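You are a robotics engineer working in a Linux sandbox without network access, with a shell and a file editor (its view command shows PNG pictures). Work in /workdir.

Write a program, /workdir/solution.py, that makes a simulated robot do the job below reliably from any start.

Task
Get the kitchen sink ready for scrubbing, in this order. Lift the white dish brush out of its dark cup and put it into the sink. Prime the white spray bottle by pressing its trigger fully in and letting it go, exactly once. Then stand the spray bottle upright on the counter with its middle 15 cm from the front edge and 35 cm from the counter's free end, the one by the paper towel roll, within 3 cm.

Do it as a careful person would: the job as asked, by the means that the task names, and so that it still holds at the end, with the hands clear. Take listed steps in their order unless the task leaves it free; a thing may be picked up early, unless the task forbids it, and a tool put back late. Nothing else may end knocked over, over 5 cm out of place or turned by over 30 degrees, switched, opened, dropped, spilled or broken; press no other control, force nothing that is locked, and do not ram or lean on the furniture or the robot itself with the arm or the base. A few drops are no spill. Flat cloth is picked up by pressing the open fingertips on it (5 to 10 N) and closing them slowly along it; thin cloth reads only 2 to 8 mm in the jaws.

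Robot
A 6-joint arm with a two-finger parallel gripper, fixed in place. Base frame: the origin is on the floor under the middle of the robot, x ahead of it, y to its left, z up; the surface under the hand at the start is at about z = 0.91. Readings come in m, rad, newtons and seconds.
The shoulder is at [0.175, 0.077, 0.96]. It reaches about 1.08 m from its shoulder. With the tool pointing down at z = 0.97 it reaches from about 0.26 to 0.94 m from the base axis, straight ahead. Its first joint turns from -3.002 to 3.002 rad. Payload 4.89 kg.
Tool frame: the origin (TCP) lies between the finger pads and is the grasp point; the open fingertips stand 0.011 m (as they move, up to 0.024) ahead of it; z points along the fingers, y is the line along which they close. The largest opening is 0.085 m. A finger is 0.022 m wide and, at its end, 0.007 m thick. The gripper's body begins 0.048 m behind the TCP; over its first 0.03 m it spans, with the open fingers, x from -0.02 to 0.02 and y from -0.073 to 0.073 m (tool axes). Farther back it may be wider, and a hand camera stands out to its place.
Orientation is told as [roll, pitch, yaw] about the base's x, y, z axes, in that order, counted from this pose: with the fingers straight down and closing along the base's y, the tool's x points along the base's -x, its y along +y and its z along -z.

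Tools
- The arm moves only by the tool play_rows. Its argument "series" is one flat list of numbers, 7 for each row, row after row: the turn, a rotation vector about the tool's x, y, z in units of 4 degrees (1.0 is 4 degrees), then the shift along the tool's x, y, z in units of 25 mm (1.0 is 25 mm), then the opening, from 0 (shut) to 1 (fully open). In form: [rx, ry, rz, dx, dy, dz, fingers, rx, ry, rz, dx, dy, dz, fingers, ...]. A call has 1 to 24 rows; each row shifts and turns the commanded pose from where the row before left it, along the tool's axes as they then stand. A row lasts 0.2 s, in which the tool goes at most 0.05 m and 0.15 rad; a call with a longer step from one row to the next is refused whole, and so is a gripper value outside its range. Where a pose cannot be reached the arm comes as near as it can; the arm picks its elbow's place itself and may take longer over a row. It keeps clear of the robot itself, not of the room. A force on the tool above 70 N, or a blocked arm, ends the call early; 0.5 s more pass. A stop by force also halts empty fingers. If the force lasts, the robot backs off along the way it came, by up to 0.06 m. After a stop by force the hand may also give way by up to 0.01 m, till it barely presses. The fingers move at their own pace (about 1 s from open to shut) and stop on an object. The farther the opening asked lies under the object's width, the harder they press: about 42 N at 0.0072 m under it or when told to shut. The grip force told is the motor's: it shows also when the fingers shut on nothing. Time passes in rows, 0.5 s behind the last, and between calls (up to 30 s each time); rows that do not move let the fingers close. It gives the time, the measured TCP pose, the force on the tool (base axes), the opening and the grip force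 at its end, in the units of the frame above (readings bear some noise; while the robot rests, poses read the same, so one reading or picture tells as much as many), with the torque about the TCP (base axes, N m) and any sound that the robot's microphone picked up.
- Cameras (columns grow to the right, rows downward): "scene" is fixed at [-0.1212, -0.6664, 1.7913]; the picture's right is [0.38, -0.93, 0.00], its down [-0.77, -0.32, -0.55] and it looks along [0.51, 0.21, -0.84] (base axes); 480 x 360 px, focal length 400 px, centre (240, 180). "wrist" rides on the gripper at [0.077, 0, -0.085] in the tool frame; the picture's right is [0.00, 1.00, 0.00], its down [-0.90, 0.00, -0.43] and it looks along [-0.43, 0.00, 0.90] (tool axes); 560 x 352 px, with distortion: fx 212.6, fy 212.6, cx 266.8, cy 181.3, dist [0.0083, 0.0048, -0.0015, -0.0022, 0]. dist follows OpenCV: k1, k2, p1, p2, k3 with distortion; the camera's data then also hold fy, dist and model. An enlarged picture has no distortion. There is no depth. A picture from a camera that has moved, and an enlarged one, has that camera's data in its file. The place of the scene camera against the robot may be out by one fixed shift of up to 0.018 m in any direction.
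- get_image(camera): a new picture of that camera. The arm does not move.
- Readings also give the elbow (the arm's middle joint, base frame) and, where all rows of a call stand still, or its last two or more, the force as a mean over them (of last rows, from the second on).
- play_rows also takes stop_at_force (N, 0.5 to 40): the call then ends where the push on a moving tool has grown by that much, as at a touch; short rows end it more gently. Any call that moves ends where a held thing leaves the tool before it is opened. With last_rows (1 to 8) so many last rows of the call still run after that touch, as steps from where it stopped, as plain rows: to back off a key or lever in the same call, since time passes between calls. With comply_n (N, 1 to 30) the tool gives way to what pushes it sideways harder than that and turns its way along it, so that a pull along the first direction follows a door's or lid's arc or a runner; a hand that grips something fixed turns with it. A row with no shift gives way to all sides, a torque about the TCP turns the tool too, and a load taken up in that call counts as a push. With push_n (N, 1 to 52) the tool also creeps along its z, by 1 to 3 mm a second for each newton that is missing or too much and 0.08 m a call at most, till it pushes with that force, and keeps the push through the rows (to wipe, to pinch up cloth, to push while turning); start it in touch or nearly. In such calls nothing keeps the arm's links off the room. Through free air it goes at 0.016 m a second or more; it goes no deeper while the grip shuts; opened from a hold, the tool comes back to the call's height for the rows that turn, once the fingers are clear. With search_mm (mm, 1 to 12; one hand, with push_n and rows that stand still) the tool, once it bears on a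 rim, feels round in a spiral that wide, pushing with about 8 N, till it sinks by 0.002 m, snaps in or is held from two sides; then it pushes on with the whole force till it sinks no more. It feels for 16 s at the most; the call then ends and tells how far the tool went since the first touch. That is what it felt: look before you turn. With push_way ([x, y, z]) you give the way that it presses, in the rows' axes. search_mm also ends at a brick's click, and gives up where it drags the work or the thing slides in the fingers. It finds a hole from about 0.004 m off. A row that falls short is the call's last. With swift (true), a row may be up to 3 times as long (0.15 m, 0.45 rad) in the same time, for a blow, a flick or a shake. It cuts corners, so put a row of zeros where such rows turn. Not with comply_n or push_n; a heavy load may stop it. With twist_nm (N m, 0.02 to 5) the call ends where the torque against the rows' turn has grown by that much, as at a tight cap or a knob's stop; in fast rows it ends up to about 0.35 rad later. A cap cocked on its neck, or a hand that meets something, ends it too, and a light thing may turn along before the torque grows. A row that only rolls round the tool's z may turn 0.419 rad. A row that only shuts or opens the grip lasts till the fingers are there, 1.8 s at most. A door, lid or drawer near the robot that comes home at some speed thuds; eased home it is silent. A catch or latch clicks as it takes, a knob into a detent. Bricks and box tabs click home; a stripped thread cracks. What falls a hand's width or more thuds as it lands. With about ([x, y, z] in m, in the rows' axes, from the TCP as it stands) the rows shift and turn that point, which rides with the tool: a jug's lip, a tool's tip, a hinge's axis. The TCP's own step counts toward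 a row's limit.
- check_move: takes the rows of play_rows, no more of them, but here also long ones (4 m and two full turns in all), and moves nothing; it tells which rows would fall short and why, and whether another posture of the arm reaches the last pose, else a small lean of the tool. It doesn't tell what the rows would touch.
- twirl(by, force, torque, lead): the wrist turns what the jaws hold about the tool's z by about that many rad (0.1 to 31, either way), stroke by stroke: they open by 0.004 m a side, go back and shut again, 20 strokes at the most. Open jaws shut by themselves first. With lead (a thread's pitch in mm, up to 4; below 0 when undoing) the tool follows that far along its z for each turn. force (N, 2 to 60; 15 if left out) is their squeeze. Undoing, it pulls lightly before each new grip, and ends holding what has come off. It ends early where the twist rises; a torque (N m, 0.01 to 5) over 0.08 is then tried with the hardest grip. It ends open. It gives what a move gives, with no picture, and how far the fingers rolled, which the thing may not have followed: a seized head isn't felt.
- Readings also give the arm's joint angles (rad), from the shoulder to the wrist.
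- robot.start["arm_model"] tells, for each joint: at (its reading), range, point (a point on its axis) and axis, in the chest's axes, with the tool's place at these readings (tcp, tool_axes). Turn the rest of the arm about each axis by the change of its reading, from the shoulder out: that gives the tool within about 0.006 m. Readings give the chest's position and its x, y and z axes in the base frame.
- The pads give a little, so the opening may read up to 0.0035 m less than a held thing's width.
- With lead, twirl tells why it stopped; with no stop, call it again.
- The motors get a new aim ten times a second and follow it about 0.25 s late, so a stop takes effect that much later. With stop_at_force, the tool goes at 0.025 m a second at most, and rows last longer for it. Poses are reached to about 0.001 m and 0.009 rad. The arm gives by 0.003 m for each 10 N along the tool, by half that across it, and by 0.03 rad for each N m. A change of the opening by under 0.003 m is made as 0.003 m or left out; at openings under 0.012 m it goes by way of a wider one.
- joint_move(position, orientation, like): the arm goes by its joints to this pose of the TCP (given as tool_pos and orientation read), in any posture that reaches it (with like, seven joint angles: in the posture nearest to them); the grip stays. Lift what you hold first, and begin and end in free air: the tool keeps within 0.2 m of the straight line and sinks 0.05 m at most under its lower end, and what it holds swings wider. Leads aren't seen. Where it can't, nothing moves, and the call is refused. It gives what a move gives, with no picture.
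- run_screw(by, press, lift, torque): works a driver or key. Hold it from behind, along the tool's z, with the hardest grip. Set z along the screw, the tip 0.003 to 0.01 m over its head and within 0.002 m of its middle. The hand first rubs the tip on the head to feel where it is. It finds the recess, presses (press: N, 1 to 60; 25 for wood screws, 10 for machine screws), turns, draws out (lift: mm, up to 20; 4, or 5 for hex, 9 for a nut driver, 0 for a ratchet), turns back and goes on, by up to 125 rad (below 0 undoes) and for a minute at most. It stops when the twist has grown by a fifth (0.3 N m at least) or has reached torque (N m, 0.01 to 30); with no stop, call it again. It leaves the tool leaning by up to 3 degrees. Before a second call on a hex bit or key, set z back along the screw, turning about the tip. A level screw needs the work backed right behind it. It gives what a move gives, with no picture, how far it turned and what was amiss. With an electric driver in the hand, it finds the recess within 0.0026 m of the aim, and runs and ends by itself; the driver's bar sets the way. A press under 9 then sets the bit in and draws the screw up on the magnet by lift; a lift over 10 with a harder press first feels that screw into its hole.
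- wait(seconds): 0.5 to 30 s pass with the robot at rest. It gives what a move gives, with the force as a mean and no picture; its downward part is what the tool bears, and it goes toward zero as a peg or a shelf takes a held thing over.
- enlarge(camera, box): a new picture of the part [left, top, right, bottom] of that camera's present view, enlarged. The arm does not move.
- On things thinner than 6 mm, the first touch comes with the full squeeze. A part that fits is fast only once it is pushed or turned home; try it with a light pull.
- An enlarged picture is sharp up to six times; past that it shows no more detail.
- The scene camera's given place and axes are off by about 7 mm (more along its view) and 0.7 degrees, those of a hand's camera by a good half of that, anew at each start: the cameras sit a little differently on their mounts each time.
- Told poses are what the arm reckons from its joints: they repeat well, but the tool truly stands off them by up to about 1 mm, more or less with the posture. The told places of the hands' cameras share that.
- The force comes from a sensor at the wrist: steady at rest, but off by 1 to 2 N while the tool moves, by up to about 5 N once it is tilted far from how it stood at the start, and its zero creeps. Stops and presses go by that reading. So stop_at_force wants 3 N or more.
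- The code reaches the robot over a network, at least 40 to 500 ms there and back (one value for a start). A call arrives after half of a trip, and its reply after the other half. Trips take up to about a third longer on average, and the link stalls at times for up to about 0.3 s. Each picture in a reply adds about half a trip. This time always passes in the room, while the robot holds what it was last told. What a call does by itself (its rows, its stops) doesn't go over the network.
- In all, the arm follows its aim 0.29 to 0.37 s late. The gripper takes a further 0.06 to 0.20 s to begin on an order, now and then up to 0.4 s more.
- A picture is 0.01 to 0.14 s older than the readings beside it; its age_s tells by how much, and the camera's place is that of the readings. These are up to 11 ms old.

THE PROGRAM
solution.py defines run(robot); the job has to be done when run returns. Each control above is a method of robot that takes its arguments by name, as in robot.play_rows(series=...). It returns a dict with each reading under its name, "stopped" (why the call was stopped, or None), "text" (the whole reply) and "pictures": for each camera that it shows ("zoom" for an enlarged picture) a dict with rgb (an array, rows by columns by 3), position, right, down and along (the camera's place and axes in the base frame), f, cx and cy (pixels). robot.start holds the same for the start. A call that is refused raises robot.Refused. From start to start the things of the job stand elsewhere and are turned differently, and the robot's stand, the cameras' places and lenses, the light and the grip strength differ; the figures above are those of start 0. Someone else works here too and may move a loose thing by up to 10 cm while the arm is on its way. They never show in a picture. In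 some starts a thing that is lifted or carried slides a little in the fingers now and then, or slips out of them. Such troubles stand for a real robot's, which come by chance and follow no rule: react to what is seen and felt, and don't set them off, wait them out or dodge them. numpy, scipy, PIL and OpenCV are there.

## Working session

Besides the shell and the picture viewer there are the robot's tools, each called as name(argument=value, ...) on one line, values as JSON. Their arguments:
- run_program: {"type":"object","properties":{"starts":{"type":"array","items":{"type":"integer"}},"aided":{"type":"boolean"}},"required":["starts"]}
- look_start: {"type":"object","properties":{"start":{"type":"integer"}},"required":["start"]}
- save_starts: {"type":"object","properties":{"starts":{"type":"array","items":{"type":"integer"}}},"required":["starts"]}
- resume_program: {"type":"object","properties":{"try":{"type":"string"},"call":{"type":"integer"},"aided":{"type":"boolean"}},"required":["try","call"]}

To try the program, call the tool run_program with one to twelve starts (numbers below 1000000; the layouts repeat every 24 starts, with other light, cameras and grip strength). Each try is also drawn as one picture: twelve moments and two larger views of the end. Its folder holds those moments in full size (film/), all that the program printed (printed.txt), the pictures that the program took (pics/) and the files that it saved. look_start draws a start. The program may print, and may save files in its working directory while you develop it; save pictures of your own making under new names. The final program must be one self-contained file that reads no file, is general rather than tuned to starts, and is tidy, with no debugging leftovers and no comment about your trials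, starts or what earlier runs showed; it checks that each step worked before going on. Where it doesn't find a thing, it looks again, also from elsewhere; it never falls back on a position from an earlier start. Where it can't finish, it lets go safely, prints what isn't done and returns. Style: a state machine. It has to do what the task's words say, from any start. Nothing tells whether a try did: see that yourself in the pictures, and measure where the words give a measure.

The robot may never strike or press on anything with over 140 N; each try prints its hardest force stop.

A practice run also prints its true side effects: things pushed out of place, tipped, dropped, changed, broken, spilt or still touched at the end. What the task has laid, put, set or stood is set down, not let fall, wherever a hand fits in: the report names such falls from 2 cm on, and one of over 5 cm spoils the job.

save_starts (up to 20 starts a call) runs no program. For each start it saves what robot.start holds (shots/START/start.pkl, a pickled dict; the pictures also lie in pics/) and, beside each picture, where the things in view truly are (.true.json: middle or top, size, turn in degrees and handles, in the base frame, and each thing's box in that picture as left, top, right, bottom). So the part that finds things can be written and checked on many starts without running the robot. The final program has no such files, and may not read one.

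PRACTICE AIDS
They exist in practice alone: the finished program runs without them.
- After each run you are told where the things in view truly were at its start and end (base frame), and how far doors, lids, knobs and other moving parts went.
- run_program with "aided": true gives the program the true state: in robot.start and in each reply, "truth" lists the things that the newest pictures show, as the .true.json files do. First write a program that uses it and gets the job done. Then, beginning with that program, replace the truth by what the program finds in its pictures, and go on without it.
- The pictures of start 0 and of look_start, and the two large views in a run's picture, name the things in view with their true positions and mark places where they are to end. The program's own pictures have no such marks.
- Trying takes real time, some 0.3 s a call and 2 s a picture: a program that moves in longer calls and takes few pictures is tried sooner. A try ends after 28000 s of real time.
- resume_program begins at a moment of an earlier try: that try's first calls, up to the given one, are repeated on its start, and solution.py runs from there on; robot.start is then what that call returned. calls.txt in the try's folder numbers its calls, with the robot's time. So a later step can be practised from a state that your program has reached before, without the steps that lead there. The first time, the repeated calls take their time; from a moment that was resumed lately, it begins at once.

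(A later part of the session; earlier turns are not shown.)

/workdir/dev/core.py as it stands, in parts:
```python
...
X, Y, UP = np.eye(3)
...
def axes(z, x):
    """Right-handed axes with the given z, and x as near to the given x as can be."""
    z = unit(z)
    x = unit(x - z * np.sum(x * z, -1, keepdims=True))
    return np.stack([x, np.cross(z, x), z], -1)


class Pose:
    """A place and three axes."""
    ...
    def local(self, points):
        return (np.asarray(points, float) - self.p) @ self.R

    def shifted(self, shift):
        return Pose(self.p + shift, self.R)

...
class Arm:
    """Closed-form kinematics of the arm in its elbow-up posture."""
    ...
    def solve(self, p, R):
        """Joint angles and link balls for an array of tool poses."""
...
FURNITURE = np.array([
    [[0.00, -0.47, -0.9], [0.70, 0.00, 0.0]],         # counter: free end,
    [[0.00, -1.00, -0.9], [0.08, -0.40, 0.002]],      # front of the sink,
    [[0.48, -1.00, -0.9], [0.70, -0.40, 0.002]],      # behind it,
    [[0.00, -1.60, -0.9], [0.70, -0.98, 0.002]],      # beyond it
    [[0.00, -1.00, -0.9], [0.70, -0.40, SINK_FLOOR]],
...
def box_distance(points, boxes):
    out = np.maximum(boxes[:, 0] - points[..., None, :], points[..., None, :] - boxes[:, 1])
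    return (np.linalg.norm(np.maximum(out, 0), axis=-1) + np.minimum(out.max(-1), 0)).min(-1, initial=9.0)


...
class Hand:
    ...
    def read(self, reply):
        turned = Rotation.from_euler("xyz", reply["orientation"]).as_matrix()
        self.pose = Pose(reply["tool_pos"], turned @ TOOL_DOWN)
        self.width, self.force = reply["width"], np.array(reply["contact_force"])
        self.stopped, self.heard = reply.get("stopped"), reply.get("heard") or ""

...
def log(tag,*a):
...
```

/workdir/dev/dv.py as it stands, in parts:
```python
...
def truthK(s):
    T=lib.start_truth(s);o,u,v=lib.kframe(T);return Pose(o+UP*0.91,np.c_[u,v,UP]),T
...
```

View /workdir/runs/041_start228/film.png

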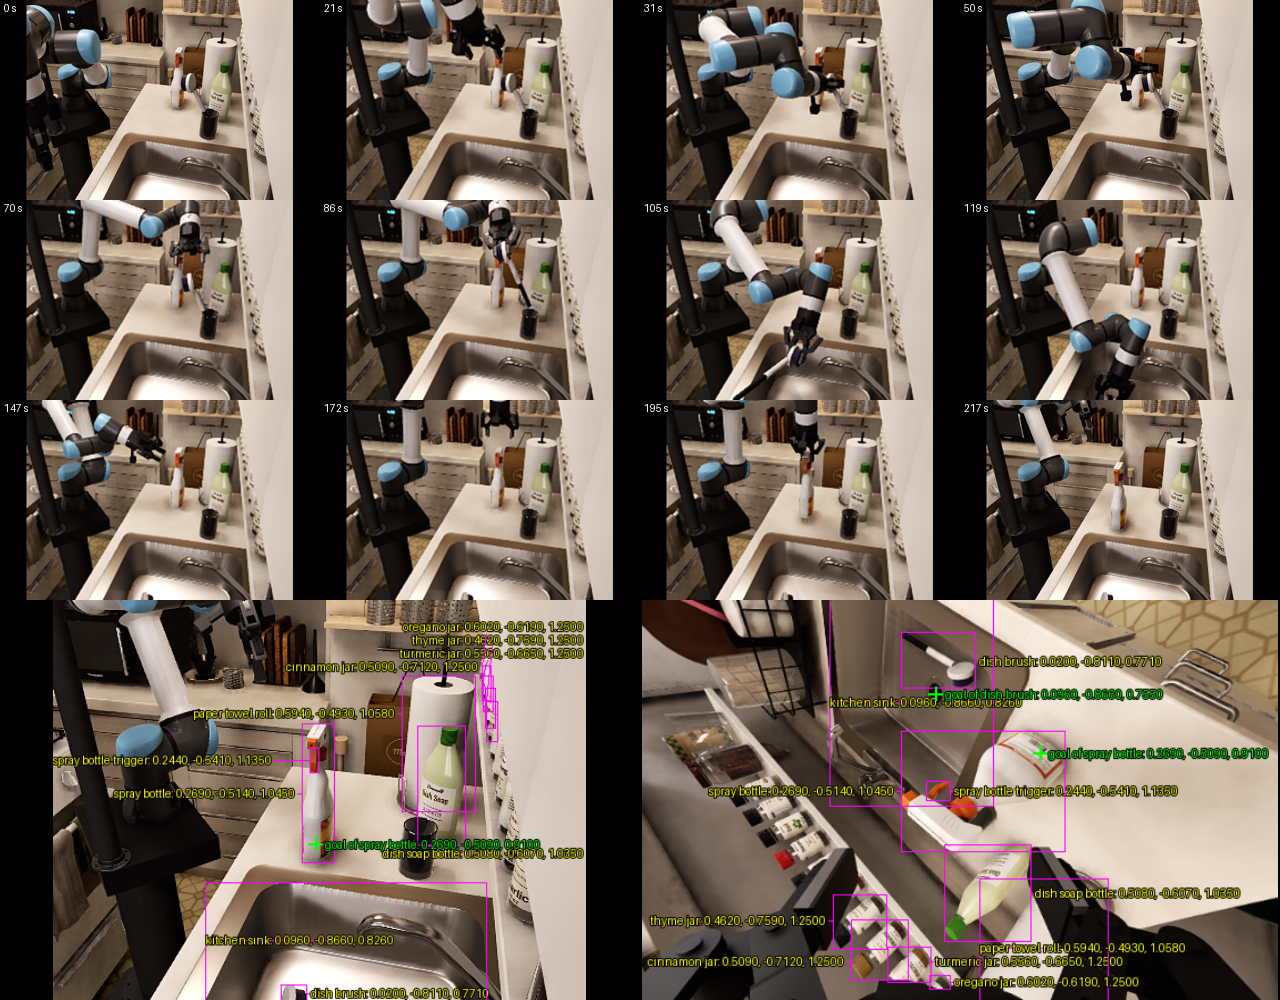

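```bash
cd /workdir && grep -l "blocked" runs/0[2-4]*/reads.txt runs/0[2-4]*/calls.txt 2>/dev/null; grep -h "blocked" runs/0[2-4]*/reads.txt | cut -c1-200; ls runs/041_start228 runs/041_start228/film; sed -n 25,40p runs/041_start228/calls.txt | cut -c1-300; cat src/a_geom.py; cat dev/core.py
```

```text
runs/022_start10/reads.txt
runs/030_start18/reads.txt
runs/041_start228/reads.txt
58.3 [ 0.265 -0.636 -0.112] 0.0319 [-0.2 -1.5 -0.7] stopped in row 18: the arm was blocked (forearm on something outside); the commanded pose is now the measured one [] {'dish b': [0.317, -0.725, -0.1
66.3 [ 0.266 -0.631 -0.12 ] 0.0324 [ 2.2 -3.2 -1.9] stopped in row 17: the arm was blocked (forearm on something outside); the commanded pose is now the measured one [] {'dish b': [0.319, -0.72, -0.13
115.7 [ 0.094 -0.73   0.79 ] 0.032 [-0.9  0.9 -0.3] stopped in row 18: the arm was blocked (forearm on something outside); the commanded pose is now the measured one [] {}
runs/041_start228:
calls.txt
film
film.png
log.txt
ov01.jpg
ov02.jpg
ov03.jpg
ov04.jpg
ov05.jpg
ov06.jpg
ov07.jpg
ov08.jpg
ov09.jpg
ov10.jpg
ov11.jpg
ov12.jpg
ov13.jpg
ov14.jpg
ov15.jpg
ov16.jpg
ov17.jpg
ov18.jpg
ov19.jpg
ov20.jpg
ov21.jpg
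pics
printed.txt
reads.txt
solution.py
v01.pkl
v02.pkl
v03.pkl
v04.pkl
v05.pkl
v06.pkl
v07.pkl
v08.pkl
v09.pkl
v10.pkl
v11.pkl
v12.pkl
v13.pkl
v14.pkl
v15.pkl
v16.pkl
v17.pkl
v18.pkl
v19.pkl
v20.pkl
v21.pkl

runs/041_start228/film:
00_0s.png
01_21s.png
02_31s.png
03_50s.png
04_70s.png
05_86s.png
06_105s.png
07_119s.png
08_147s.png
09_172s.png
10_195s.png
11_217s.png
25 49.8 s get_image
26 50.6 s get_image
27 51.7 s check_move
28 56.2 s play_rows
29 56.6 s enlarge
30 57.7 s check_move
31 61.3 s play_rows
32 61.6 s enlarge
33 64.5 s check_move
34 69.8 s play_rows
35 70.2 s enlarge
36 75.1 s play_rows
37 75.5 s enlarge
38 79.8 s play_rows
39 85.7 s play_rows
40 87.6 s play_rows
# ---------------------------------------------------------------- geometry

X, Y, UP = np.eye(3)
TOOL_DOWN = np.diag([-1.0, 1.0, -1.0])      # tool axes at orientation [0, 0, 0]
CAMERA_AT = np.array([0.077, 0.0, -0.085])  # hand camera, in the tool frame
CAMERA_ALONG = np.array([-0.43, 0.0, 0.903])
MAX_WIDTH = 0.085


def unit(v):
    v = np.asarray(v, float)
    return v / np.maximum(np.linalg.norm(v, axis=-1, keepdims=True), 1e-12)


def heading(angle):
    return np.stack([np.cos(angle), np.sin(angle), 0.0 * angle], -1)


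def turn(axis, angle):
    return Rotation.from_rotvec(unit(axis) * angle).as_matrix()


def axes(z, x):
    """Right-handed axes with the given z, and x as near to the given x as can be."""
    z = unit(z)
    x = unit(x - z * np.sum(x * z, -1, keepdims=True))
    return np.stack([x, np.cross(z, x), z], -1)


class Pose:
    """A place and three axes."""

    def __init__(self, p, R):
        self.p, self.R = np.asarray(p, float), np.asarray(R, float)

    def __matmul__(self, other):
        return Pose(self.p + self.R @ other.p, self.R @ other.R)

    def inverse(self):
        return Pose(-self.R.T @ self.p, self.R.T)

    def world(self, points):
        return np.asarray(points, float) @ self.R.T + self.p

    def local(self, points):
        return (np.asarray(points, float) - self.p) @ self.R

    def shifted(self, shift):
        return Pose(self.p + shift, self.R)

    def backed(self, distance):
        return self.shifted(-distance * self.R[:, 2])

    def rotation_to(self, other):
        return Rotation.from_matrix(self.R.T @ other.R).as_rotvec()

    def gap(self, other):
        return np.linalg.norm(other.p - self.p), np.linalg.norm(self.rotation_to(other))


def straight(*poses):
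    """A way: places and axes at short steps along straight moves through the poses."""
    places, frames = [], []
    for a, b in zip(poses, poses[1:] or poses):
        distance, angle = a.gap(b)
        t = np.linspace(0, 1, int(max(distance / 0.015, angle / 0.06)) + 2)[:, None]
        places.append(a.p + t * (b.p - a.p))
        frames.append(a.R @ Rotation.from_rotvec(t * a.rotation_to(b)).as_matrix())
    return np.vstack(places), np.vstack(frames)


def stacked(poses):
    return np.array([pose.p for pose in poses]), np.array([pose.R for pose in poses])


def paced(way, step):
    """Poses along a way, at most a step apart, with half steps at both ends."""
    places, turns = way[0], Rotation.from_matrix(way[1])
    lengths = np.maximum(np.linalg.norm(np.diff(places, axis=0), axis=1),
                         0.3 * (turns[:-1].inv() * turns[1:]).magnitude())
    at = np.r_[0, np.cumsum(lengths + 1e-9)]
    count = int(np.ceil(at[-1] / step))
    marks = np.minimum((np.arange(count + 1) + 0.5) / count, 1) * at[-1]
    return [Pose([np.interp(mark, at, column) for column in places.T], R)
            for mark, R in zip(marks, Slerp(at, turns)(marks).as_matrix())]


def viewpoint(eye, target, camera_side):
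    """The tool pose whose camera looks from eye at target, mounted toward camera_side."""
    R = axes(target - eye, camera_side) @ axes(CAMERA_ALONG, X).T
    return Pose(eye - R @ CAMERA_AT, R)


def ball_row(a, b, radius, count):
    """Balls (x, y, z, radius) in a row from a to b."""
    return np.c_[np.linspace(a, b, count), np.full(count, radius)]


def placed(pose, balls):
    return np.c_[pose.world(balls[:, :3]), balls[:, 3]]


import numpy as np, cv2, time, pickle
from scipy.spatial.transform import Rotation, Slerp
from scipy.spatial.distance import cdist
from scipy import optimize, ndimage
import itertools
import enum, collections, contextlib
import re
# ---------------------------------------------------------------- geometry

X, Y, UP = np.eye(3)
TOOL_DOWN = np.diag([-1.0, 1.0, -1.0])      # tool axes at orientation [0, 0, 0]
CAMERA_AT = np.array([0.077, 0.0, -0.085])  # hand camera, in the tool frame
CAMERA_ALONG = np.array([-0.43, 0.0, 0.903])
MAX_WIDTH = 0.085


def unit(v):
    v = np.asarray(v, float)
    return v / np.maximum(np.linalg.norm(v, axis=-1, keepdims=True), 1e-12)


def heading(angle):
    return np.stack([np.cos(angle), np.sin(angle), 0.0 * angle], -1)


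def turn(axis, angle):
    return Rotation.from_rotvec(unit(axis) * angle).as_matrix()


def axes(z, x):
    """Right-handed axes with the given z, and x as near to the given x as can be."""
    z = unit(z)
    x = unit(x - z * np.sum(x * z, -1, keepdims=True))
    return np.stack([x, np.cross(z, x), z], -1)


class Pose:
    """A place and three axes."""

    def __init__(self, p, R):
        self.p, self.R = np.asarray(p, float), np.asarray(R, float)

    def __matmul__(self, other):
        return Pose(self.p + self.R @ other.p, self.R @ other.R)

    def inverse(self):
        return Pose(-self.R.T @ self.p, self.R.T)

    def world(self, points):
        return np.asarray(points, float) @ self.R.T + self.p

    def local(self, points):
        return (np.asarray(points, float) - self.p) @ self.R

    def shifted(self, shift):
        return Pose(self.p + shift, self.R)

    def backed(self, distance):
        return self.shifted(-distance * self.R[:, 2])

    def rotation_to(self, other):
        return Rotation.from_matrix(self.R.T @ other.R).as_rotvec()

    def gap(self, other):
        return np.linalg.norm(other.p - self.p), np.linalg.norm(self.rotation_to(other))


def straight(*poses):
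    """A way: places and axes at short steps along straight moves through the poses."""
    places, frames = [], []
    for a, b in zip(poses, poses[1:] or poses):
        distance, angle = a.gap(b)
        t = np.linspace(0, 1, int(max(distance / 0.015, angle / 0.06)) + 2)[:, None]
        places.append(a.p + t * (b.p - a.p))
        frames.append(a.R @ Rotation.from_rotvec(t * a.rotation_to(b)).as_matrix())
    return np.vstack(places), np.vstack(frames)


def stacked(poses):
    return np.array([pose.p for pose in poses]), np.array([pose.R for pose in poses])


def paced(way, step):
    """Poses along a way, at most a step apart, with half steps at both ends."""
    places, turns = way[0], Rotation.from_matrix(way[1])
    lengths = np.maximum(np.linalg.norm(np.diff(places, axis=0), axis=1),
                         0.3 * (turns[:-1].inv() * turns[1:]).magnitude())
    at = np.r_[0, np.cumsum(lengths + 1e-9)]
    count = int(np.ceil(at[-1] / step))
    marks = np.minimum((np.arange(count + 1) + 0.5) / count, 1) * at[-1]
    return [Pose([np.interp(mark, at, column) for column in places.T], R)
            for mark, R in zip(marks, Slerp(at, turns)(marks).as_matrix())]


def viewpoint(eye, target, camera_side):
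    """The tool pose whose camera looks from eye at target, mounted toward camera_side."""
    R = axes(target - eye, camera_side) @ axes(CAMERA_ALONG, X).T
    return Pose(eye - R @ CAMERA_AT, R)


def ball_row(a, b, radius, count):
    """Balls (x, y, z, radius) in a row from a to b."""
    return np.c_[np.linspace(a, b, count), np.full(count, radius)]


def placed(pose, balls):
    return np.c_[pose.world(balls[:, :3]), balls[:, 3]]


# ---------------------------------------------------------------- the arm and the room

def hand_balls(width):
    """The gripper, its camera and the last link as balls in the tool frame."""
    balls = [(0, 0, -0.07, 0.024), (0, 0, -0.10, 0.04), (0, 0, -0.135, 0.042),
             (0, 0, -0.17, 0.042), (0, 0, -0.205, 0.044), (0, 0, -0.242, 0.046),
             (0, 0, -0.27, 0.042), (0.086, 0, -0.103, 0.028), (0.055, 0, -0.125, 0.022)]
    tip = 0.013 - 0.15 * width
    for side in (-1, 1):
        balls += [(0, side * (width / 2 + 0.004), tip, 0.011),
                  (0, side * (width / 2 + 0.008), tip - 0.02, 0.012),
                  (0, side * (width / 2 + 0.014), -0.04, 0.018),
                  (0, side * (0.036 + 0.2 * width), -0.065, 0.022)]
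    return np.array(balls)


class Arm:
    """Closed-form kinematics of the arm in its elbow-up posture."""

    def __init__(self, start):
        model = start["arm_model"]
        point = np.array(model["point"]) + start["chest position"]
        lateral, wrist_axis = unit(model["axis"][1]), unit(model["axis"][5])
        self.foot = point[0]
        self.shoulder_out = (point[1] - point[0]) @ lateral
        self.forearm_out = (point[4] - point[0]) @ lateral
        self.wrist_out = (point[5] - point[0]) @ lateral
        self.upper = np.linalg.norm(np.cross(point[3] - point[1], lateral))
        self.fore = np.linalg.norm(np.cross(point[4] - point[3], lateral))
        self.link = abs((point[6] - point[5]) @ wrist_axis)
        self.hand = np.linalg.norm(np.cross(
            np.add(model["tcp"], start["chest position"]) - point[5], wrist_axis))
        self.limits = np.array(model["range"])[[0, 1, 3, 4, 5, 6]]
        self.limits[:2, 0] = -2.02, -1.3  # keep off the robot's mast,
        self.limits[2] = 0.15, 2.8   # the stretched and the folded elbow
        self.limits[4] = 0.25, 2.7   # and the straight wrist

    def solve(self, p, R):
        """Joint angles and link balls for an array of tool poses."""
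        x, z = R[:, :, 0], R[:, :, 2]
        wrist = p - self.hand * z - self.foot
        reach = np.hypot(wrist[:, 0], wrist[:, 1])
        q1 = np.arctan2(wrist[:, 1], wrist[:, 0]) - np.arcsin(np.minimum(self.wrist_out / reach, 1))
        ahead = heading(q1)
        lateral = np.cross(UP, ahead)
        q5 = np.arccos(np.clip((z * lateral).sum(1), -1, 1))
        link = unit(np.cross(z, lateral))
        knee = wrist - self.link * link
        r, h = (knee * ahead).sum(1), knee[:, 2]
        q3 = np.arccos(np.clip((r * r + h * h - self.upper ** 2 - self.fore ** 2)
                               / (2 * self.upper * self.fore), -1, 1))
        q2 = np.arctan2(r, h) - np.arctan2(self.fore * np.sin(q3), self.upper + self.fore * np.cos(q3))
        q4 = q2 + q3 + np.pi / 2 - np.arctan2((link * ahead).sum(1), link[:, 2])
        q4 = (q4 - self.limits[3].mean() + np.pi) % (2 * np.pi) + self.limits[3].mean() - np.pi
        q6 = np.arctan2((x * np.cross(link, z)).sum(1), -(x * link).sum(1))
        elbow = self.upper * (ahead * np.sin(q2)[:, None] + UP * np.cos(q2)[:, None])
        fore_start = elbow + lateral * self.forearm_out
        fore_end = knee + lateral * (self.forearm_out - self.wrist_out)
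        balls = [(knee + link * t, 0.044) for t in (-0.025, 0.015, 0.055)]
        balls += [(fore_end + lateral * t, 0.044) for t in (-0.025, 0.02, 0.07)]
        balls += [(fore_start + t * (fore_end - fore_start), 0.046) for t in np.arange(1, 9) / 9]
        balls += [(fore_start, 0.062), (elbow + lateral * self.shoulder_out, 0.07)]
        centres = np.stack([c for c, _ in balls], 1) + self.foot
        return np.c_[q1, q2, q3, q4, q5, q6], centres, np.array([radius for _, radius in balls])

    def forward(self, q):
        """The tool's places and axes for an array of joint angles."""
        ahead = heading(q[:, 0])
        lateral = np.cross(UP, ahead)
        _, q2, q3, q4, q5, q6 = q.T[..., None]
        upper, fore, link = (ahead * np.sin(a) + UP * np.cos(a)
                             for a in (q2, q2 + q3, q2 + q3 - q4 + np.pi / 2))
        z = lateral * np.cos(q5) + np.cross(lateral, link) * np.sin(q5)
        x = np.cross(link, z) * np.sin(q6) - link * np.cos(q6)
        return (self.foot + self.upper * upper + self.fore * fore + self.link * link
                + self.wrist_out * lateral + self.hand * z), axes(z, x)

    def by_joints(self, *stops):
        """The way of the tool as the joints go evenly through these sets of angles."""
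        return self.forward(np.vstack([np.linspace(a, b, int(np.abs(b - a).max() / 0.03) + 2)
                                       for a, b in zip(stops, stops[1:])]))

    def angles(self, pose):
        return self.solve(pose.p[None], pose.R[None])[0][0]

    def runs_into(self, way, pose):
        """Does a way bring the arm's three big joints close to where they stand at this pose?"""
        apart = np.linalg.norm(self.solve(*way)[0][:, :3] - self.angles(pose)[:3], axis=1)
        return apart.min() < 0.6 * min(apart[0], apart[-1], 0.15)

    def balls(self, pose, width):
        """The whole arm and hand as balls in the base frame."""
        _, centres, radii = self.solve(pose.p[None], pose.R[None])
        return np.vstack([np.c_[centres[0], radii], placed(pose, hand_balls(width))])

    def slack(self, q):
        """How far the joints are from an end, or from folding the hand onto the forearm."""
        ends = np.minimum(q - self.limits[:, 0], self.limits[:, 1] - q).min(1)
        return np.minimum(ends, q[:, 3] - 0.8 * q[:, 4] + 1.65)


# The kitchen's frame: the origin is the counter's corner between front edge and free end;
# x points to the wall, y out over the free end, z up. Boxes are (low corner, high corner).
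COUNTER_HEIGHT = 0.91
RIM = np.array([[0.038, -1.022], [0.570, -0.428]])
BOWL = np.array([[0.080, -0.980], [0.480, -0.470]])
SINK_FLOOR = -0.168
FURNITURE = np.array([
    [[0.00, -0.47, -0.9], [0.70, 0.00, 0.0]],         # counter: free end,
    [[0.00, -1.00, -0.9], [0.08, -0.40, 0.002]],      # front of the sink,
    [[0.48, -1.00, -0.9], [0.70, -0.40, 0.002]],      # behind it,
    [[0.00, -1.60, -0.9], [0.70, -0.98, 0.002]],      # beyond it
    [[0.00, -1.00, -0.9], [0.70, -0.40, SINK_FLOOR]],
    [[0.60, -1.60, -0.9], [0.90, 0.60, 1.5]],         # wall
    [[-2.0, 0.34, -0.9], [0.90, 1.00, 1.5]],          # beyond the free end
< truncated lines 414-1331 >
...ews, guess, self.kitchen)
        log("laid brush", self, brush, _, handle_score(views, brush), views)
        if handle_score(views, brush) < 0.7:
            return False
        self.brush, self.views = brush, views
        return True

    def in_sink(self, brush):
        return all(in_bowl(self.kitchen, p, -0.01) and p[2] < COUNTER_HEIGHT
                   for p in (brush.p, brush.world(on_handle(BRUSH_END))))

    def drawn_out(self, grasp):
        """Where a grasp gets to when the brush is drawn up till its tail is clear of the cup."""
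        way = UP if cup_under(self.brush) is None else unit(UP - self.brush.R @ HANDLE_WAY)
        rise = COUNTER_HEIGHT + CUP_HEIGHT + 0.04 - self.brush.world(on_handle(BRUSH_END))[2]
        return grasp.shifted(way * rise / way[2])

    def places_in_sink(self, held):
        """Tool poses that lay the brush, held like this, on the sink's floor; (worth, pose), best first."""
        spots = self.kitchen.world([(x, y, SINK_FLOOR) for x in (0.17, 0.21, 0.27)
                                    for y in (-0.58, -0.63, -0.82)])
        poses, costs = [], []
        for brush in LYING_BRUSHES:
            tool = brush @ held.inverse()
            if tool.R[2, 2] < -0.7:
                for spot in spots:
                    if in_bowl(self.kitchen, spot + brush.world(on_handle(BRUSH_END)), 0.06):
                        poses.append(tool.shifted(spot))
                        costs.append(brush.p[2] + 0.02 * np.linalg.norm(spot - self.brush.p))
        if not poses:
            return []
        p, R = stacked(poses)
        space = self.space(0.06, without=["brush"])
        low, q = space.clearance(p, R)
        clear = np.minimum(*(space.clearance(p + rise * UP, R)[0] for rise in (0.04, 0.1)))
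        turning = np.linalg.norm(q - self.arm.angles(self.brush @ held.inverse()), axis=1)
        worth = np.minimum(clear, 0.045) - costs - 0.004 * turning
        return [(worth[i], poses[i]) for i in np.argsort(-worth) if low[i] > 0.002 and clear[i] > 0.02]

    def take_brush(self):
        hand, space = self.hand, self.space(without=["brush"])
        neighbours = Space(self.arm, self.kitchen, FURNITURE[:0], self.things(["brush", "cup"]), space.tool)
        options = []
        for grasp in brush_grasps(self.brush, self.kitchen):
            pose = self.brush @ grasp
            room = space.least(pose.backed(STAND_OFF), pose, self.drawn_out(pose))
            places = self.places_in_sink(grasp.inverse()) if room > TIGHT else []
            if places:
                apart = min(neighbours.least(pose.backed(STAND_OFF), pose), 0.12)
                options.append((min(room, AMPLE) + 0.2 * apart + places[0][0], grasp))
        grasps = [grasp for _, grasp in sorted(options, key=lambda option: -option[0])]
        grasp = grasps[self.travel([(self.brush @ grasp).backed(STAND_OFF) for grasp in grasps])]
        log("grasp", self, self.brush @ grasp, len(grasps))
        self.confirm_brush()
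        hand.move(self.brush @ grasp, SLOW, stop_at_force=TOUCH)
        self.confirm_brush()
        hand.grip(0.06, 0.045, 0.035, 0.025, 0, 0, 0)
        log("gripped", hand.width, hand.force)
        if not hand.holds():
            raise Trouble("the fingers missed the brush")
        self.held = grasp.inverse()
        hand.move(self.drawn_out(hand.pose), SLOW, stop_at_force=2 * TOUCH)
        return State.LAY_BRUSH

    def lay_brush(self):
        hand = self.hand
        places = [pose for _, pose in self.places_in_sink(self.held)[::3]]
        carrying = self.space(hand.width, [placed(self.held, BRUSH)], without=["brush"])
        place = places[self.travel([pose.shifted(0.08 * UP) for pose in places], carrying, CAREFUL)]
        log("place", self, place)
        hand.lower(0.05, SLOW)
        hand.lower(hand.pose.p[2] - place.p[2] + 0.02, CREEP)
        log("touched", hand.pose.p[2] - place.p[2], hand.force, hand.width)
        if not hand.holds() or hand.pose.p[2] > place.p[2] + 0.035:
            raise Trouble("the brush didn't get to the sink's floor")
        self.brush = hand.pose @ self.held
        self.release(0.06)
        return State.CHECK_BRUSH

    def check_brush(self):
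        if not self.found_lying(self.brush) or not self.in_sink(self.brush):
            raise Trouble("the brush isn't seen in the sink")
        self.to_do.remove(Step.BRUSH)
        return State.FIND_BOTTLE

    # ---- the bottle

    def find_bottle(self):
        for sides in SIDES.reshape(-1, 2, 2):
            if self.bottle is not None:
                views = self.close_views(self.bottle.world(BOTTLE_HEAD), sides[::-1], 0.27, 0.12)
                bottle, score = find_bottle(views, self.kitchen)
                log("bottle", self, bottle, score, views)
                if score > 0.55:
                    self.bottle, self.views = bottle, views
                    return State.PRIME if Step.PRIME in self.to_do else State.TAKE_BOTTLE
            self.face(self.kitchen.world([0.15, -0.25, 0.1]), sides[0] + (0, 0.3), 0.5)
            self.look_round()
        raise Trouble("the bottle wasn't found")

    def standing(self):
        """The bottle's pose, with its base put level with the counter's top."""
        return Pose([*self.bottle.p[:2], COUNTER_HEIGHT], self.bottle.R)

    def reach_bottle(self, grasps, opening, *then):
        """Bring the open fingers to the first of the grasps with room, also for the shifts that follow."""
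        hand, space = self.hand, self.space(opening, without=["bottle"])

        def room(grasp):
            pose = self.standing() @ grasp
            return min(space.least(pose.backed(STAND_OFF), pose, *map(pose.shifted, then)), AMPLE)

        grasps = [grasp for grasp in sorted(grasps, key=lambda g: -room(g)) if room(grasp) > TIGHT]
        grasp = grasps[self.travel([(self.standing() @ grasp).backed(STAND_OFF) for grasp in grasps])]
        log("grasp", self, self.standing() @ grasp, room(grasp))
        hand.grip(opening)
        for left in (STAND_OFF / 2, 0, 0):
            self.confirm_bottle()
            hand.move((self.standing() @ grasp).backed(left), SLOW, stop_at_force=TOUCH)
        return grasp

    def prime(self):
        """Squeeze trigger and collar together; the hand follows their middle, so the bottle stays put."""
        hand = self.hand
        self.reach_bottle(trigger_grasps(), MAX_WIDTH)
        start, back = hand.pose, -self.bottle.R[:, 0]

        def stroke(rows):
            hand.play([start.shifted(shift * back) for _, shift in rows], [opening for opening, _ in rows])

        stroke(SQUEEZE)
        fully_in, clicks = abs(hand.width - TRIGGER_IN) < 0.005, hand.heard.count("click")
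        pressed = fully_in or clicks > 0
        log("pressed", hand.width, hand.force, hand.heard)
        if pressed:  # never a second time
            self.to_do.remove(Step.PRIME)
        stroke(LET_OUT)
        clicks += hand.heard.count("click")
        log("let out", hand.width, hand.force, hand.heard)
        if pressed:
            print(f"The trigger went {'fully' if fully_in else 'only partly'} in; clicks heard: {clicks}.")
        if not pressed or hand.width < MAX_WIDTH - 0.005:
            raise Trouble("the trigger wasn't let go" if pressed else "the trigger didn't go in")
        self.back_off()
        self.views = []
        self.confirm_bottle()
        return State.TAKE_BOTTLE

    def take_bottle(self):
        hand = self.hand
        shift = self.kitchen.world(BOTTLE_GOAL) - self.standing().p
        grasp = self.reach_bottle(bottle_grasps(), 0.055, shift, shift + STAND_OFF * UP)
        hand.grip(0.045, 0.035, 0.028, 0.022, 0, 0, 0)
        log("gripped", hand.width, hand.force)
        if not 0.018 < hand.width < 0.036:
            raise Trouble("the fingers missed the bottle")
        self.held = grasp.inverse()
        return State.STAND_BOTTLE

    def level_way(self, start, end):
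        """A way for the held bottle just over the counter, round whatever stands between."""
        space = self.space(self.hand.width, [placed(self.held, BOTTLE)], without=["bottle"])
        needed = min(space.least(start) - 0.002, space.least(end) - 0.002, TIGHT)
        for spread in np.linspace(0, 0.12, 60):
            via = Pose((start.p + end.p) / 2 + spread * self.rng.normal(size=3) * (1, 1, 0), start.R)
            if space.least(start, via, end) > needed:
                return straight(start, via, end)
        raise Trouble("no clear way for the bottle")

    def stand_bottle(self):
        hand, lift = self.hand, 0.018
        place = hand.pose.shifted(self.kitchen.world(BOTTLE_GOAL) - (hand.pose @ self.held).p)
        way = self.level_way(hand.pose.shifted(lift * UP), place.shifted(lift * UP))
        hand.move(hand.pose.shifted(lift * UP), SLOW)
        log("lifted", hand.width, hand.force)
        hand.go(way, SLOW, stop_at_force=TOUCH)
        if not hand.lower(lift + 0.015, CREEP) or not hand.holds():
            raise Trouble("the bottle didn't come to stand")
        log("touched", hand.pose.p[2] - place.p[2], hand.force, hand.width)
        self.bottle = hand.pose @ self.held
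        self.release(0.05)
        return State.CHECK_BOTTLE

    def check_bottle(self):
        self.views = []
        self.confirm_bottle()
        self.face(self.bottle.world(BOTTLE_HEAD), SIDES[0], 0.3)
        self.confirm_bottle()
        if np.linalg.norm((self.kitchen.local(self.bottle.p) - BOTTLE_GOAL)[:2]) > 0.014:
            raise Trouble("the bottle stands beside its place")
        self.to_do.remove(Step.STAND)
        print("The brush lies in the sink and the spray bottle stands in its place.")
        return State.END

    # ---- letting go and starting over

    def release(self, opening):
        """Open slowly from a thing that is set down, and leave it."""
        if self.hand.width < opening - 0.003:
            self.hand.grip(*np.linspace(self.hand.width, opening, 8))
        self.held = None
        self.back_off()
        self.hand.grip(MAX_WIDTH)

    def let_go(self):
        """Set down what is held, right where it is, and get the hand free."""
        if self.held is not None and self.hand.holds():
            self.hand.lower(self.hand.pose.p[2] - ground(self.kitchen, self.hand.pose.p), CREEP)
        self.release(MAX_WIDTH if self.hand.width > 0.04 else 0.06)

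    def recover(self):
        step = self.to_do[0]
        if step is Step.COUNTER:
            return State.SURVEY
        self.hand.rest()
        if self.failed_in is State.LAY_BRUSH and self.hand.holds():
            self.hand.move(self.hand.pose.shifted(0.03 * UP), SLOW)
            return State.LAY_BRUSH
        self.let_go()
        self.look_round()
        return State.FIND_BRUSH if step is Step.BRUSH else State.FIND_BOTTLE

    def give_up(self):
        print("Not done: " + "; ".join(step.value for step in self.to_do) + ".")
        with contextlib.suppress(*self.mishaps):
            self.let_go()
        return State.END

    def advance(self, state):
        """Run one state; a setback leads to another try at the step, while tries are left."""
        try:
            return getattr(self, state.name.lower())()
        except self.mishaps as trouble:
            step = self.to_do[0]
            print(f"While {step.value}: {trouble}")
            log("TROUBLE", trouble)
            self.setbacks[step] += 1
            self.failed_in = state
            return State.RECOVER if self.setbacks[step] < TRIES else State.GIVE_UP


def run(robot):
    job, state = Job(robot), State.SURVEY
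    while state is not State.END:
        log("STATE", state.name)
        state = job.advance(state)

# ======== development hooks
import sys; sys.path.insert(0,'/workdir/dev')
_n=[0]; _t0=time.process_time()
_oldinit=View.__init__
def _init(self,picture,balls):
    _oldinit(self,picture,balls); self.rgb=picture['rgb']; self.raw=(picture,balls)
View.__init__=_init
def _draw(v,pose,parts,mask):
    im=v.rgb.copy()
    im[cv2.morphologyEx(v.masks[mask].astype(np.uint8),cv2.MORPH_GRADIENT,np.ones((2,2)))>0]=(255,255,0)
    if pose is not None:
        for P,l in parts: cv2.polylines(im,[cv2.convexHull(np.rint(v.project(pose.world(P))).astype(np.int32))],True,(0,255,0) if l==2 else (0,160,160))
    return im
_HP=[(np.vstack([on_handle(a)+ring(12)@axes(HANDLE_WAY,X).T*HANDLE_RADIUS for a in ab]),0) for ab in((0,WHITE_END),(WHITE_END,BRUSH_END))]
import lib as _lib
_T={};_K=[None]
_oldread=Hand.read
def _read(self,reply):
    _oldread(self,reply)
    if _K[0] is None:
        for s in range(24):
            st=pickle.load(open(f'/workdir/shots/{s}/start.pkl','rb'))
            if np.linalg.norm(np.subtract(st['tool_pos'],reply['tool_pos']))<0.002 and np.linalg.norm(st['pictures']['scene']['position']-np.array(reply['pictures']['scene']['position']))<0.1:
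                _T.update(_lib.start_truth(s));o,u,v=_lib.kframe(_T);_K[0]=Pose(o+UP*0.91,np.c_[u,v,UP])
        if _K[0] is None: _K[0]=False
    if 'truth' in reply: _T.update(_lib.truth(reply))
    print(reply['time'],np.round((_K[0].local(self.pose.p) if _K[0] else self.pose.p),3),self.width,self.force,self.stopped,[l for l in reply['text'].split('\n') if 'sound' in l.lower() or 'heard' in l.lower()],{n[:6]:np.round(_K[0].local(t['centre']),3).tolist() for n,t in _T.items() if _K[0] and n in('spray bottle','dish brush','brush cup','dish soap bottle')},file=open('reads.txt','a'))
Hand.read=_read
def log(tag,*a):
    out=[];job=None;pose=None
    if tag=='peek':
        a[0].hand.view('scene');a[0].hand.view();return
    for x in a:
        if isinstance(x,Job): job=x
        elif isinstance(x,Pose):
            pose=x;L=(_K[0] or job.kitchen).inverse()@x
            if 'bottle' in tag:
                e=np.round(-x.local(_T['spray bottle']['centre'])*1000+(2,0,135)).astype(int).tolist() if _T else ''
                out.append(f"{np.round(L.p[:2],3).tolist()} yaw {np.degrees(np.arctan2(L.R[0,0],-L.R[1,0])):.0f} e{e}")
            else: out.append(f"{np.round(L.p,3).tolist()} x{np.round(L.R[:,0],2).tolist()} z{np.round(L.R[:,2],2).tolist()}".replace(' ',''))
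        elif isinstance(x,list) and x and isinstance(x[0],View):
            for v in x:
                _n[0]+=1
                br='brush' in tag
                pickle.dump((tag,v.raw,dict(_T),pose and (pose.p,pose.R)),open(f'v{_n[0]:02d}.pkl','wb'))
                cv2.imwrite(f'ov{_n[0]:02d}.jpg',_draw(v,pose,BRUSH_PARTS+_HP if br else BOTTLE_PARTS,'purple' if br else 'orange')[...,::-1])
        elif isinstance(x,(float,np.floating)): out.append(f'{x:.3f}')
        elif isinstance(x,np.ndarray): out.append(str(np.round(x,2).tolist()))
        elif isinstance(x,dict): out.append(str({k:round(float(v),2) for k,v in x.items()}))
        else: out.append(str(x))
    if tag=='kitchen' and _K[0]: out.append(f'goal err {np.round((_K[0].local(job.kitchen.world(BOTTLE_GOAL))-BOTTLE_GOAL)*1000,1)}')
    print(tag,*out,file=open('log.txt','a'))
```

```bash
cd /workdir && cat > dev/fore.py <<'E'
import sys; sys.path.insert(0,'/workdir/dev')
from dv import *
import re,glob
np.set_printoptions(precision=3,suppress=True,linewidth=160)
def parse(l):
    m=re.search(r'\[(.*?)\]x\[(.*?)\]z\[(.*?)\]',l);p,x,z=(np.array(eval('['+g+']'),float) for g in m.groups());return Pose(p,axes(z,x))
for d in sorted(glob.glob('runs/0[2-4]*')):
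    try: L=open(d+'/log.txt').read().split('\n')
    except: continue
    s=int(d.split('start')[1])
    if s>23 and s!=228: continue
    K,T=truthK(s%24); arm=Arm(pickle.load(open(f'shots/{s%24}/start.pkl','rb')))
    for i,l in enumerate(L):
        if l.startswith('place') and L[i+1].startswith('touched'):
            P=K@parse(l).shifted(UP*float(L[i+1].split()[1]))
            q,c,r=arm.solve(P.p[None],P.R[None])
            cl=box_distance(K.local(c[0]),FURNITURE)-r
            b='blocked' in open(d+'/reads.txt').read()
            if b or cl.min()<0.03: print(d[5:],'BLOCKED' if b else '',cl.argmin(),cl.min().round(3),cl[:6],cl[6:14].argmin(),cl[6:14].min().round(3),K.local(c[0][cl.argmin()]),L[i+1][:30])
E
python3 dev/fore.py
```

```text
Traceback (most recent call last):
  File "/workdir/dev/fore.py", line 18, in <module>
    b='blocked' in open(d+'/reads.txt').read()
                   ~~~~^^^^^^^^^^^^^^^^
FileNotFoundError: [Errno 2] No such file or directory: 'runs/021_start13/reads.txt'
```

View /workdir/runs/041_start228/film/07_119s.png

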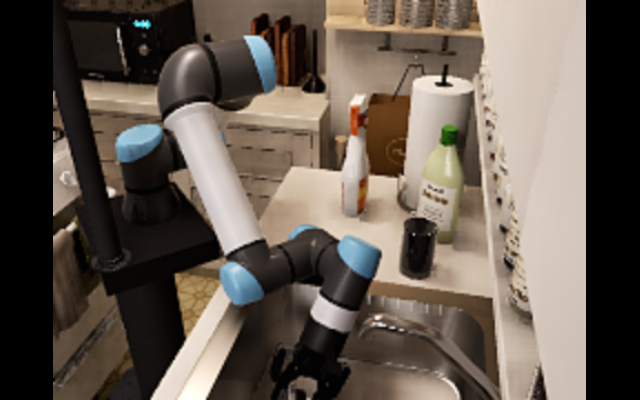

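```bash
cd /workdir && sed -i "s/    try: L=open(d+'\/log.txt').read().split('\\\\n')/    try: L=open(d+'\/log.txt').read().split('\\\\n');open(d+'\/reads.txt')/" dev/fore.py && python3 dev/fore.py; python3 - <<'E'
import pickle
d=pickle.load(open('/workdir/shots/228/start.pkl','rb'));print(d['arm_model'])
import sys; sys.path.insert(0,'/workdir/dev')
from dv import *
a=Arm(d);print({k:v for k,v in a.__dict__.items() if k!='limits'})
E
```

```text
022_start10 BLOCKED 0 0.028 [0.028 0.041 0.058 0.038 0.033 0.033] 7 0.064 [ 0.082 -0.555  0.074] touched 0.020 [-0.2, -1.5, -0.
022_start11  0 0.025 [0.025 0.032 0.042 0.046 0.056 0.035] 7 0.06 [ 0.213 -0.44   0.069] touched 0.010 [-2.0, 1.1, -0.4
022_start12  0 0.021 [0.021 0.028 0.037 0.042 0.051 0.03 ] 7 0.057 [ 0.211 -0.438  0.065] touched 0.006 [2.4, 0.1, 2.8] 
022_start4  0 0.023 [0.023 0.035 0.052 0.034 0.029 0.029] 7 0.061 [ 0.079 -0.559  0.069] touched 0.015 [-0.9, -1.7, 1.0
022_start5  0 0.02 [0.02  0.034 0.052 0.029 0.026 0.026] 7 0.059 [ 0.082 -0.558  0.066] touched 0.013 [-0.5, -2.8, 0.0
022_start7  0 0.019 [0.019 0.031 0.049 0.031 0.025 0.025] 7 0.06 [ 0.074 -0.556  0.065] touched 0.014 [-0.5, 0.4, 2.1]
030_start18 BLOCKED 0 0.018 [0.018 0.031 0.05  0.029 0.024 0.024] 7 0.058 [ 0.077 -0.556  0.064] touched 0.013 [2.2, -3.2, -1.9
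030_start19  0 0.018 [0.018 0.031 0.049 0.029 0.024 0.024] 7 0.058 [ 0.078 -0.557  0.064] touched 0.011 [-1.1, -1.2, 2.7
030_start22  0 0.018 [0.018 0.033 0.052 0.028 0.024 0.024] 7 0.055 [ 0.084 -0.554  0.064] touched 0.011 [1.0, -0.3, 1.3]
030_start23  0 0.017 [0.017 0.031 0.051 0.027 0.023 0.023] 7 0.056 [ 0.08  -0.561  0.063] touched 0.012 [0.0, -0.7, -0.2
033_start16  0 0.02 [0.02  0.031 0.047 0.033 0.025 0.025] 7 0.06 [ 0.073 -0.525  0.066] touched 0.011 [0.8, 0.0, 0.9] 
033_start5  0 0.025 [0.025 0.036 0.053 0.035 0.03  0.03 ] 7 0.065 [ 0.076 -0.532  0.071] touched 0.012 [0.4, -1.9, -0.2
041_start228 BLOCKED 0 0.022 [0.022 0.027 0.033 0.023 0.027 0.027] 7 0.051 [ 0.156 -0.428  0.066] touched 0.013 [-0.9, 0.9, -0.3
{'at': [-2.04553, 0.86481, 0.0, 0.28047, 1.14511, 1.5708, -2.04535], 'range': [[-2.96706, 2.96706], [-1.65806, 1.95477], [0.0, 0.0], [0.03491, 2.86234], [-1.15192, 4.76475], [-2.96706, 2.96706], [-3.05433, 3.05433]], 'point': [[0.06, 0.0, 0.0], [0.1827, -0.0631, 0.0], [0.1827, -0.0631, 0.0], [-0.0816, -0.2908, 0.2757], [-0.2448, -0.6084, 0.4375], [-0.1319, -0.6665, 0.4375], [-0.1776, -0.7554, 0.3375]], 'axis': [[0.0, 0.0, 1.0], [0.8894, -0.4572, 0.0], [0.0, 0.0, 0.0], [0.8894, -0.4572, 0.0], [-0.8894, 0.4572, 0.0], [0.4572, 0.8894, 0.0001], [0.0, 0.0001, -1.0]], 'slides': [False, False, False, False, False, False, False], 'tcp': [-0.1776, -0.7554, 0.1955], 'tool_axes': [[-1.0, 0.0002, 0.0], [0.0002, 1.0, 0.0001], [0.0, 0.0001, -1.0]]}
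{'foot': array([ 6.000e-02, -1.000e-04,  9.599e-01]), 'shoulder_out': np.float64(0.13797427109698054), 'forearm_out': np.float64(0.007071133020273084), 'wrist_out': np.float64(0.13404363726830143), 'upper': np.float64(0.4249256487931554), 'fore': np.float64(0.39202453595676423), 'link': np.float64(0.09996849056312913), 'hand': np.float64(0.2419900032623571)}
```

```bash
cd /workdir && cat > dev/fore.py <<'E'
import sys; sys.path.insert(0,'/workdir/dev')
from dv import *
import re,glob
np.set_printoptions(precision=3,suppress=True,linewidth=160)
def parse(l):
    m=re.search(r'\[(.*?)\]x\[(.*?)\]z\[(.*?)\]',l);p,x,z=(np.array(eval('['+g+']'),float) for g in m.groups());return Pose(p,axes(z,x))
for d in sorted(glob.glob('runs/0[2-4]*')):
    try: L=open(d+'/log.txt').read().split('\n');RD=open(d+'/reads.txt').read().split('\n')
    except: continue
    s=int(d.split('start')[1])
    if int(d[5:8])<22: continue
    K,T=truthK(s%24); arm=Arm(pickle.load(open(f'shots/{s%24}/start.pkl','rb')))
    for i,l in enumerate(L):
        if l.startswith('place') and L[i+1].startswith('touched'):
            P=K@parse(l).shifted(UP*float(L[i+1].split()[1]))
            q,c,r=arm.solve(P.p[None],P.R[None])
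            cl=box_distance(K.local(c[0]),FURNITURE)-r
            z=[float(re.split(r'[\[\]]',x)[1].split()[2]) if x else 9 for x in RD];k=int(np.argmin(z))
            k=next(j for j in range(len(z)) if z[j]<z[k]+0.0025)
            why=re.split(r'[\[\]]',RD[k])[4].strip()
            print(d[5:].replace('start',''),cl[:3].min().round(3),cl[3:6].min().round(3),L[i+1].split()[1],why[:42])
E
python3 dev/fore.py
```

```text
022_10 0.028 0.033 0.020 stopped in row 18: the arm was blocked (fo
022_11 0.025 0.035 0.010 stopped in row 14: the force on the tool c
022_12 0.021 0.03 0.006 stopped in row 16: the force on the tool c
022_14 0.073 0.089 0.010 stopped in row 14: the force on the tool c
022_4 0.023 0.029 0.015 stopped in row 11: the force on the tool c
022_5 0.02 0.026 0.013 stopped in row 13: the force on the tool c
022_6 0.037 0.038 0.010 stopped in row 14: the force on the tool c
022_7 0.019 0.025 0.014 stopped in row 12: the force on the tool c
030_15 0.083 0.085 0.011 stopped in row 14: the force on the tool c
030_16 0.082 0.085 0.010 stopped in row 14: the force on the tool c
030_18 0.018 0.024 0.013 stopped in row 17: the arm was blocked (fo
030_19 0.018 0.024 0.011 stopped in row 14: the force on the tool c
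030_21 0.03 0.034 0.011 stopped in row 13: the force on the tool c
030_22 0.018 0.024 0.011 stopped in row 13: the force on the tool c
030_23 0.017 0.023 0.012 stopped in row 12: the force on the tool c
033_1 0.036 0.039 0.014 stopped in row 12: the force on the tool c
033_16 0.02 0.025 0.011 stopped in row 13: the force on the tool c
033_5 0.025 0.03 0.012 stopped in row 13: the force on the tool c
033_9 0.048 0.048 0.010 stopped in row 14: the force on the tool c
041_104 0.08 0.084 0.010 stopped in row 13: the force on the tool c
041_110 0.023 0.032 0.008 stopped in row 16: the force on the tool c
041_111 0.04 0.041 0.013 stopped in row 12: the force on the tool c
041_205 0.061 0.05 0.009 stopped in row 14: the force on the tool c
041_207 0.081 0.085 0.011 stopped in row 14: the force on the tool c
041_213 0.083 0.086 0.010 stopped in row 14: the force on the tool c
041_227 0.022 0.031 0.007 stopped in row 15: the force on the tool c
041_228 0.022 0.023 0.013 stopped in row 18: the arm was blocked (fo
```

```bash
cd /workdir && cat dev/ed.py dev/build.sh && sed -n '/^LYING_BRUSHES/,+6p;/^def lying/,/^$/p' src/d_things.py && grep -n "LYING_BRUSHES" src/*.py && ls runs | tr '\n' ' ' | cut -c1-1500 && grep -h "^brush" runs/03[0-3]*/log.txt runs/022*/log.txt | cut -c1-90 | sort | uniq | head -30
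```

```text
def sub(f,a,b,n=1):
    f='/workdir/src/'+f if '/' not in f else f
    s=open(f).read(); assert s.count(a)>=1,(f,a); open(f,'w').write(s.replace(a,b,n))
cd /workdir; cat dev/head.py src/[a-y]_*.py dev/hooks.py > dev/core.py; cp dev/core.py solution.py; python3 -c "import sys;sys.path.insert(0,'dev');import core"
def lying_brush(yaw, roll):
    """The brush with head and tail both on the level z = 0, its head over the origin."""
    way = heading(yaw)
    R = turn(way, roll) @ axes(way, UP) @ axes(HANDLE_WAY, X).T
    head, tail = np.vstack([points for points, _ in BRUSH_PARTS]), on_handle(BRUSH_END)
    for _ in range(3):
        excess = tail @ R[2] - HANDLE_RADIUS - (head @ R[2]).min()
        R = turn(np.cross(UP, way), excess / np.linalg.norm(tail)) @ R
    return Pose(-UP * (head @ R[2]).min(), R)

LYING_BRUSHES = [lying_brush(yaw, roll)
                 for yaw, roll in itertools.product(np.radians(np.arange(0, 360, 15)), repeat=2)]


def brush_near(views, guess, kitchen):
    """The best pose of a brush that lies about where it is guessed, but may have rolled."""
    way = guess.R @ HANDLE_WAY
src/d_things.py:211:LYING_BRUSHES = [lying_brush(yaw, roll)
src/g_job.py:243:        for brush in LYING_BRUSHES:
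003_start0 004_start0 005_start9 006_start0 007_start0 008_start17 009_start0 010_start0 011_start0 012_start0 013_start0 014_start0 015_start0 016_start0 017_start9 018_start0 018_start9 019_start0 019_start1 019_start2 019_start3 020_start2 021_start13 021_start2 021_start20 021_start8 022_start10 022_start11 022_start12 022_start14 022_start4 022_start5 022_start6 022_start7 023_start14 024_start14 025_start14 026_start14 027_start14 028_start14 029_start14 030_start15 030_start16 030_start18 030_start19 030_start21 030_start22 030_start23 031_start16 032_start1 032_start11 032_start3 032_start5 032_start9 033_start1 033_start16 033_start5 033_start9 034_start100 034_start101 034_start102 034_start103 034_start104 034_start105 034_start106 034_start107 034_start108 034_start109 034_start110 034_start111 036_start110 037_start0 040_start205 041_start104 041_start110 041_start111 041_start205 041_start207 041_start213 041_start227 041_start228 
brush [0.088,-0.407,0.024]x[-0.32,0.07,0.95]z[-0.61,-0.78,-0.14] 1.874 0.924
brush [0.112,-0.366,0.033]x[0.65,-0.68,-0.33]z[-0.67,-0.72,0.17] 1.725 0.830
brush [0.128,-0.346,0.017]x[-0.06,-0.19,0.98]z[-0.65,-0.74,-0.19] 1.895 0.927
brush [0.194,-0.417,0.029]x[0.95,-0.01,-0.32]z[0.05,-0.98,0.17] 1.685 0.788
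brush [0.195,-0.418,0.029]x[0.95,-0.0,-0.31]z[0.05,-0.99,0.16] 1.561 0.657
brush [0.268,-0.399,0.23]x[-0.96,0.21,-0.19]z[-0.22,-0.14,0.97] 1.621 0.754
brush [0.269,-0.4,0.23]x[-0.93,0.25,-0.25]z[-0.32,-0.25,0.92] 1.541 0.648
brush [0.27,-0.398,0.225]x[-0.96,0.2,-0.19]z[-0.22,-0.14,0.97] 1.603 0.729
brush [0.27,-0.399,0.227]x[-0.95,0.24,-0.19]z[-0.23,-0.14,0.96] 1.653 0.758
brush [0.271,-0.398,0.228]x[-0.96,0.23,-0.17]z[-0.21,-0.16,0.97] 1.590 0.735
brush [0.272,-0.398,0.225]x[-0.95,0.25,-0.19]z[-0.23,-0.15,0.96] 1.636 0.749
brush [0.272,-0.398,0.229]x[-0.95,0.24,-0.22]z[-0.25,-0.13,0.96] 1.618 0.730
brush [0.272,-0.399,0.226]x[-0.95,0.23,-0.2]z[-0.23,-0.11,0.97] 1.583 0.708
brush [0.272,-0.399,0.227]x[-0.95,0.22,-0.21]z[-0.24,-0.12,0.96] 1.644 0.765
brush [0.272,-0.399,0.229]x[-0.95,0.27,-0.17]z[-0.22,-0.16,0.96] 1.646 0.771
brush [0.272,-0.4,0.227]x[-0.95,0.21,-0.21]z[-0.24,-0.12,0.96] 1.647 0.761
brush [0.272,-0.401,0.226]x[-0.94,0.24,-0.24]z[-0.29,-0.2,0.94] 1.461 0.565
brush [0.273,-0.398,0.228]x[-0.94,0.26,-0.21]z[-0.25,-0.14,0.96] 1.611 0.738
brush [0.273,-0.399,0.226]x[-0.95,0.26,-0.2]z[-0.24,-0.13,0.96] 1.628 0.750
brush [0.273,-0.399,0.227]x[-0.94,0.28,-0.21]z[-0.26,-0.15,0.95] 1.610 0.727
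brush [0.273,-0.399,0.227]x[-0.95,0.22,-0.2]z[-0.24,-0.15,0.96] 1.628 0.736
brush [0.273,-0.4,0.226]x[-0.94,0.27,-0.2]z[-0.25,-0.15,0.96] 1.658 0.751
brush [0.273,-0.4,0.227]x[-0.94,0.27,-0.19]z[-0.24,-0.15,0.96] 1.638 0.739
brush [0.273,-0.401,0.226]x[-0.94,0.28,-0.19]z[-0.24,-0.16,0.96] 1.639 0.737
brush [0.273,-0.401,0.226]x[-0.95,0.24,-0.18]z[-0.22,-0.14,0.96] 1.626 0.750
brush [0.273,-0.401,0.227]x[-0.95,0.27,-0.17]z[-0.22,-0.15,0.96] 1.627 0.751
brush [0.273,-0.401,0.228]x[-0.95,0.24,-0.21]z[-0.25,-0.12,0.96] 1.683 0.773
brush [0.274,-0.4,0.228]x[-0.92,0.28,-0.26]z[-0.33,-0.28,0.9] 1.515 0.607
brush [0.274,-0.401,0.224]x[-0.94,0.27,-0.21]z[-0.25,-0.13,0.96] 1.634 0.744
brush [0.311,-0.879,-0.14]x[0.27,-0.36,0.89]z[-0.54,-0.83,-0.17] 1.799 0.913
```

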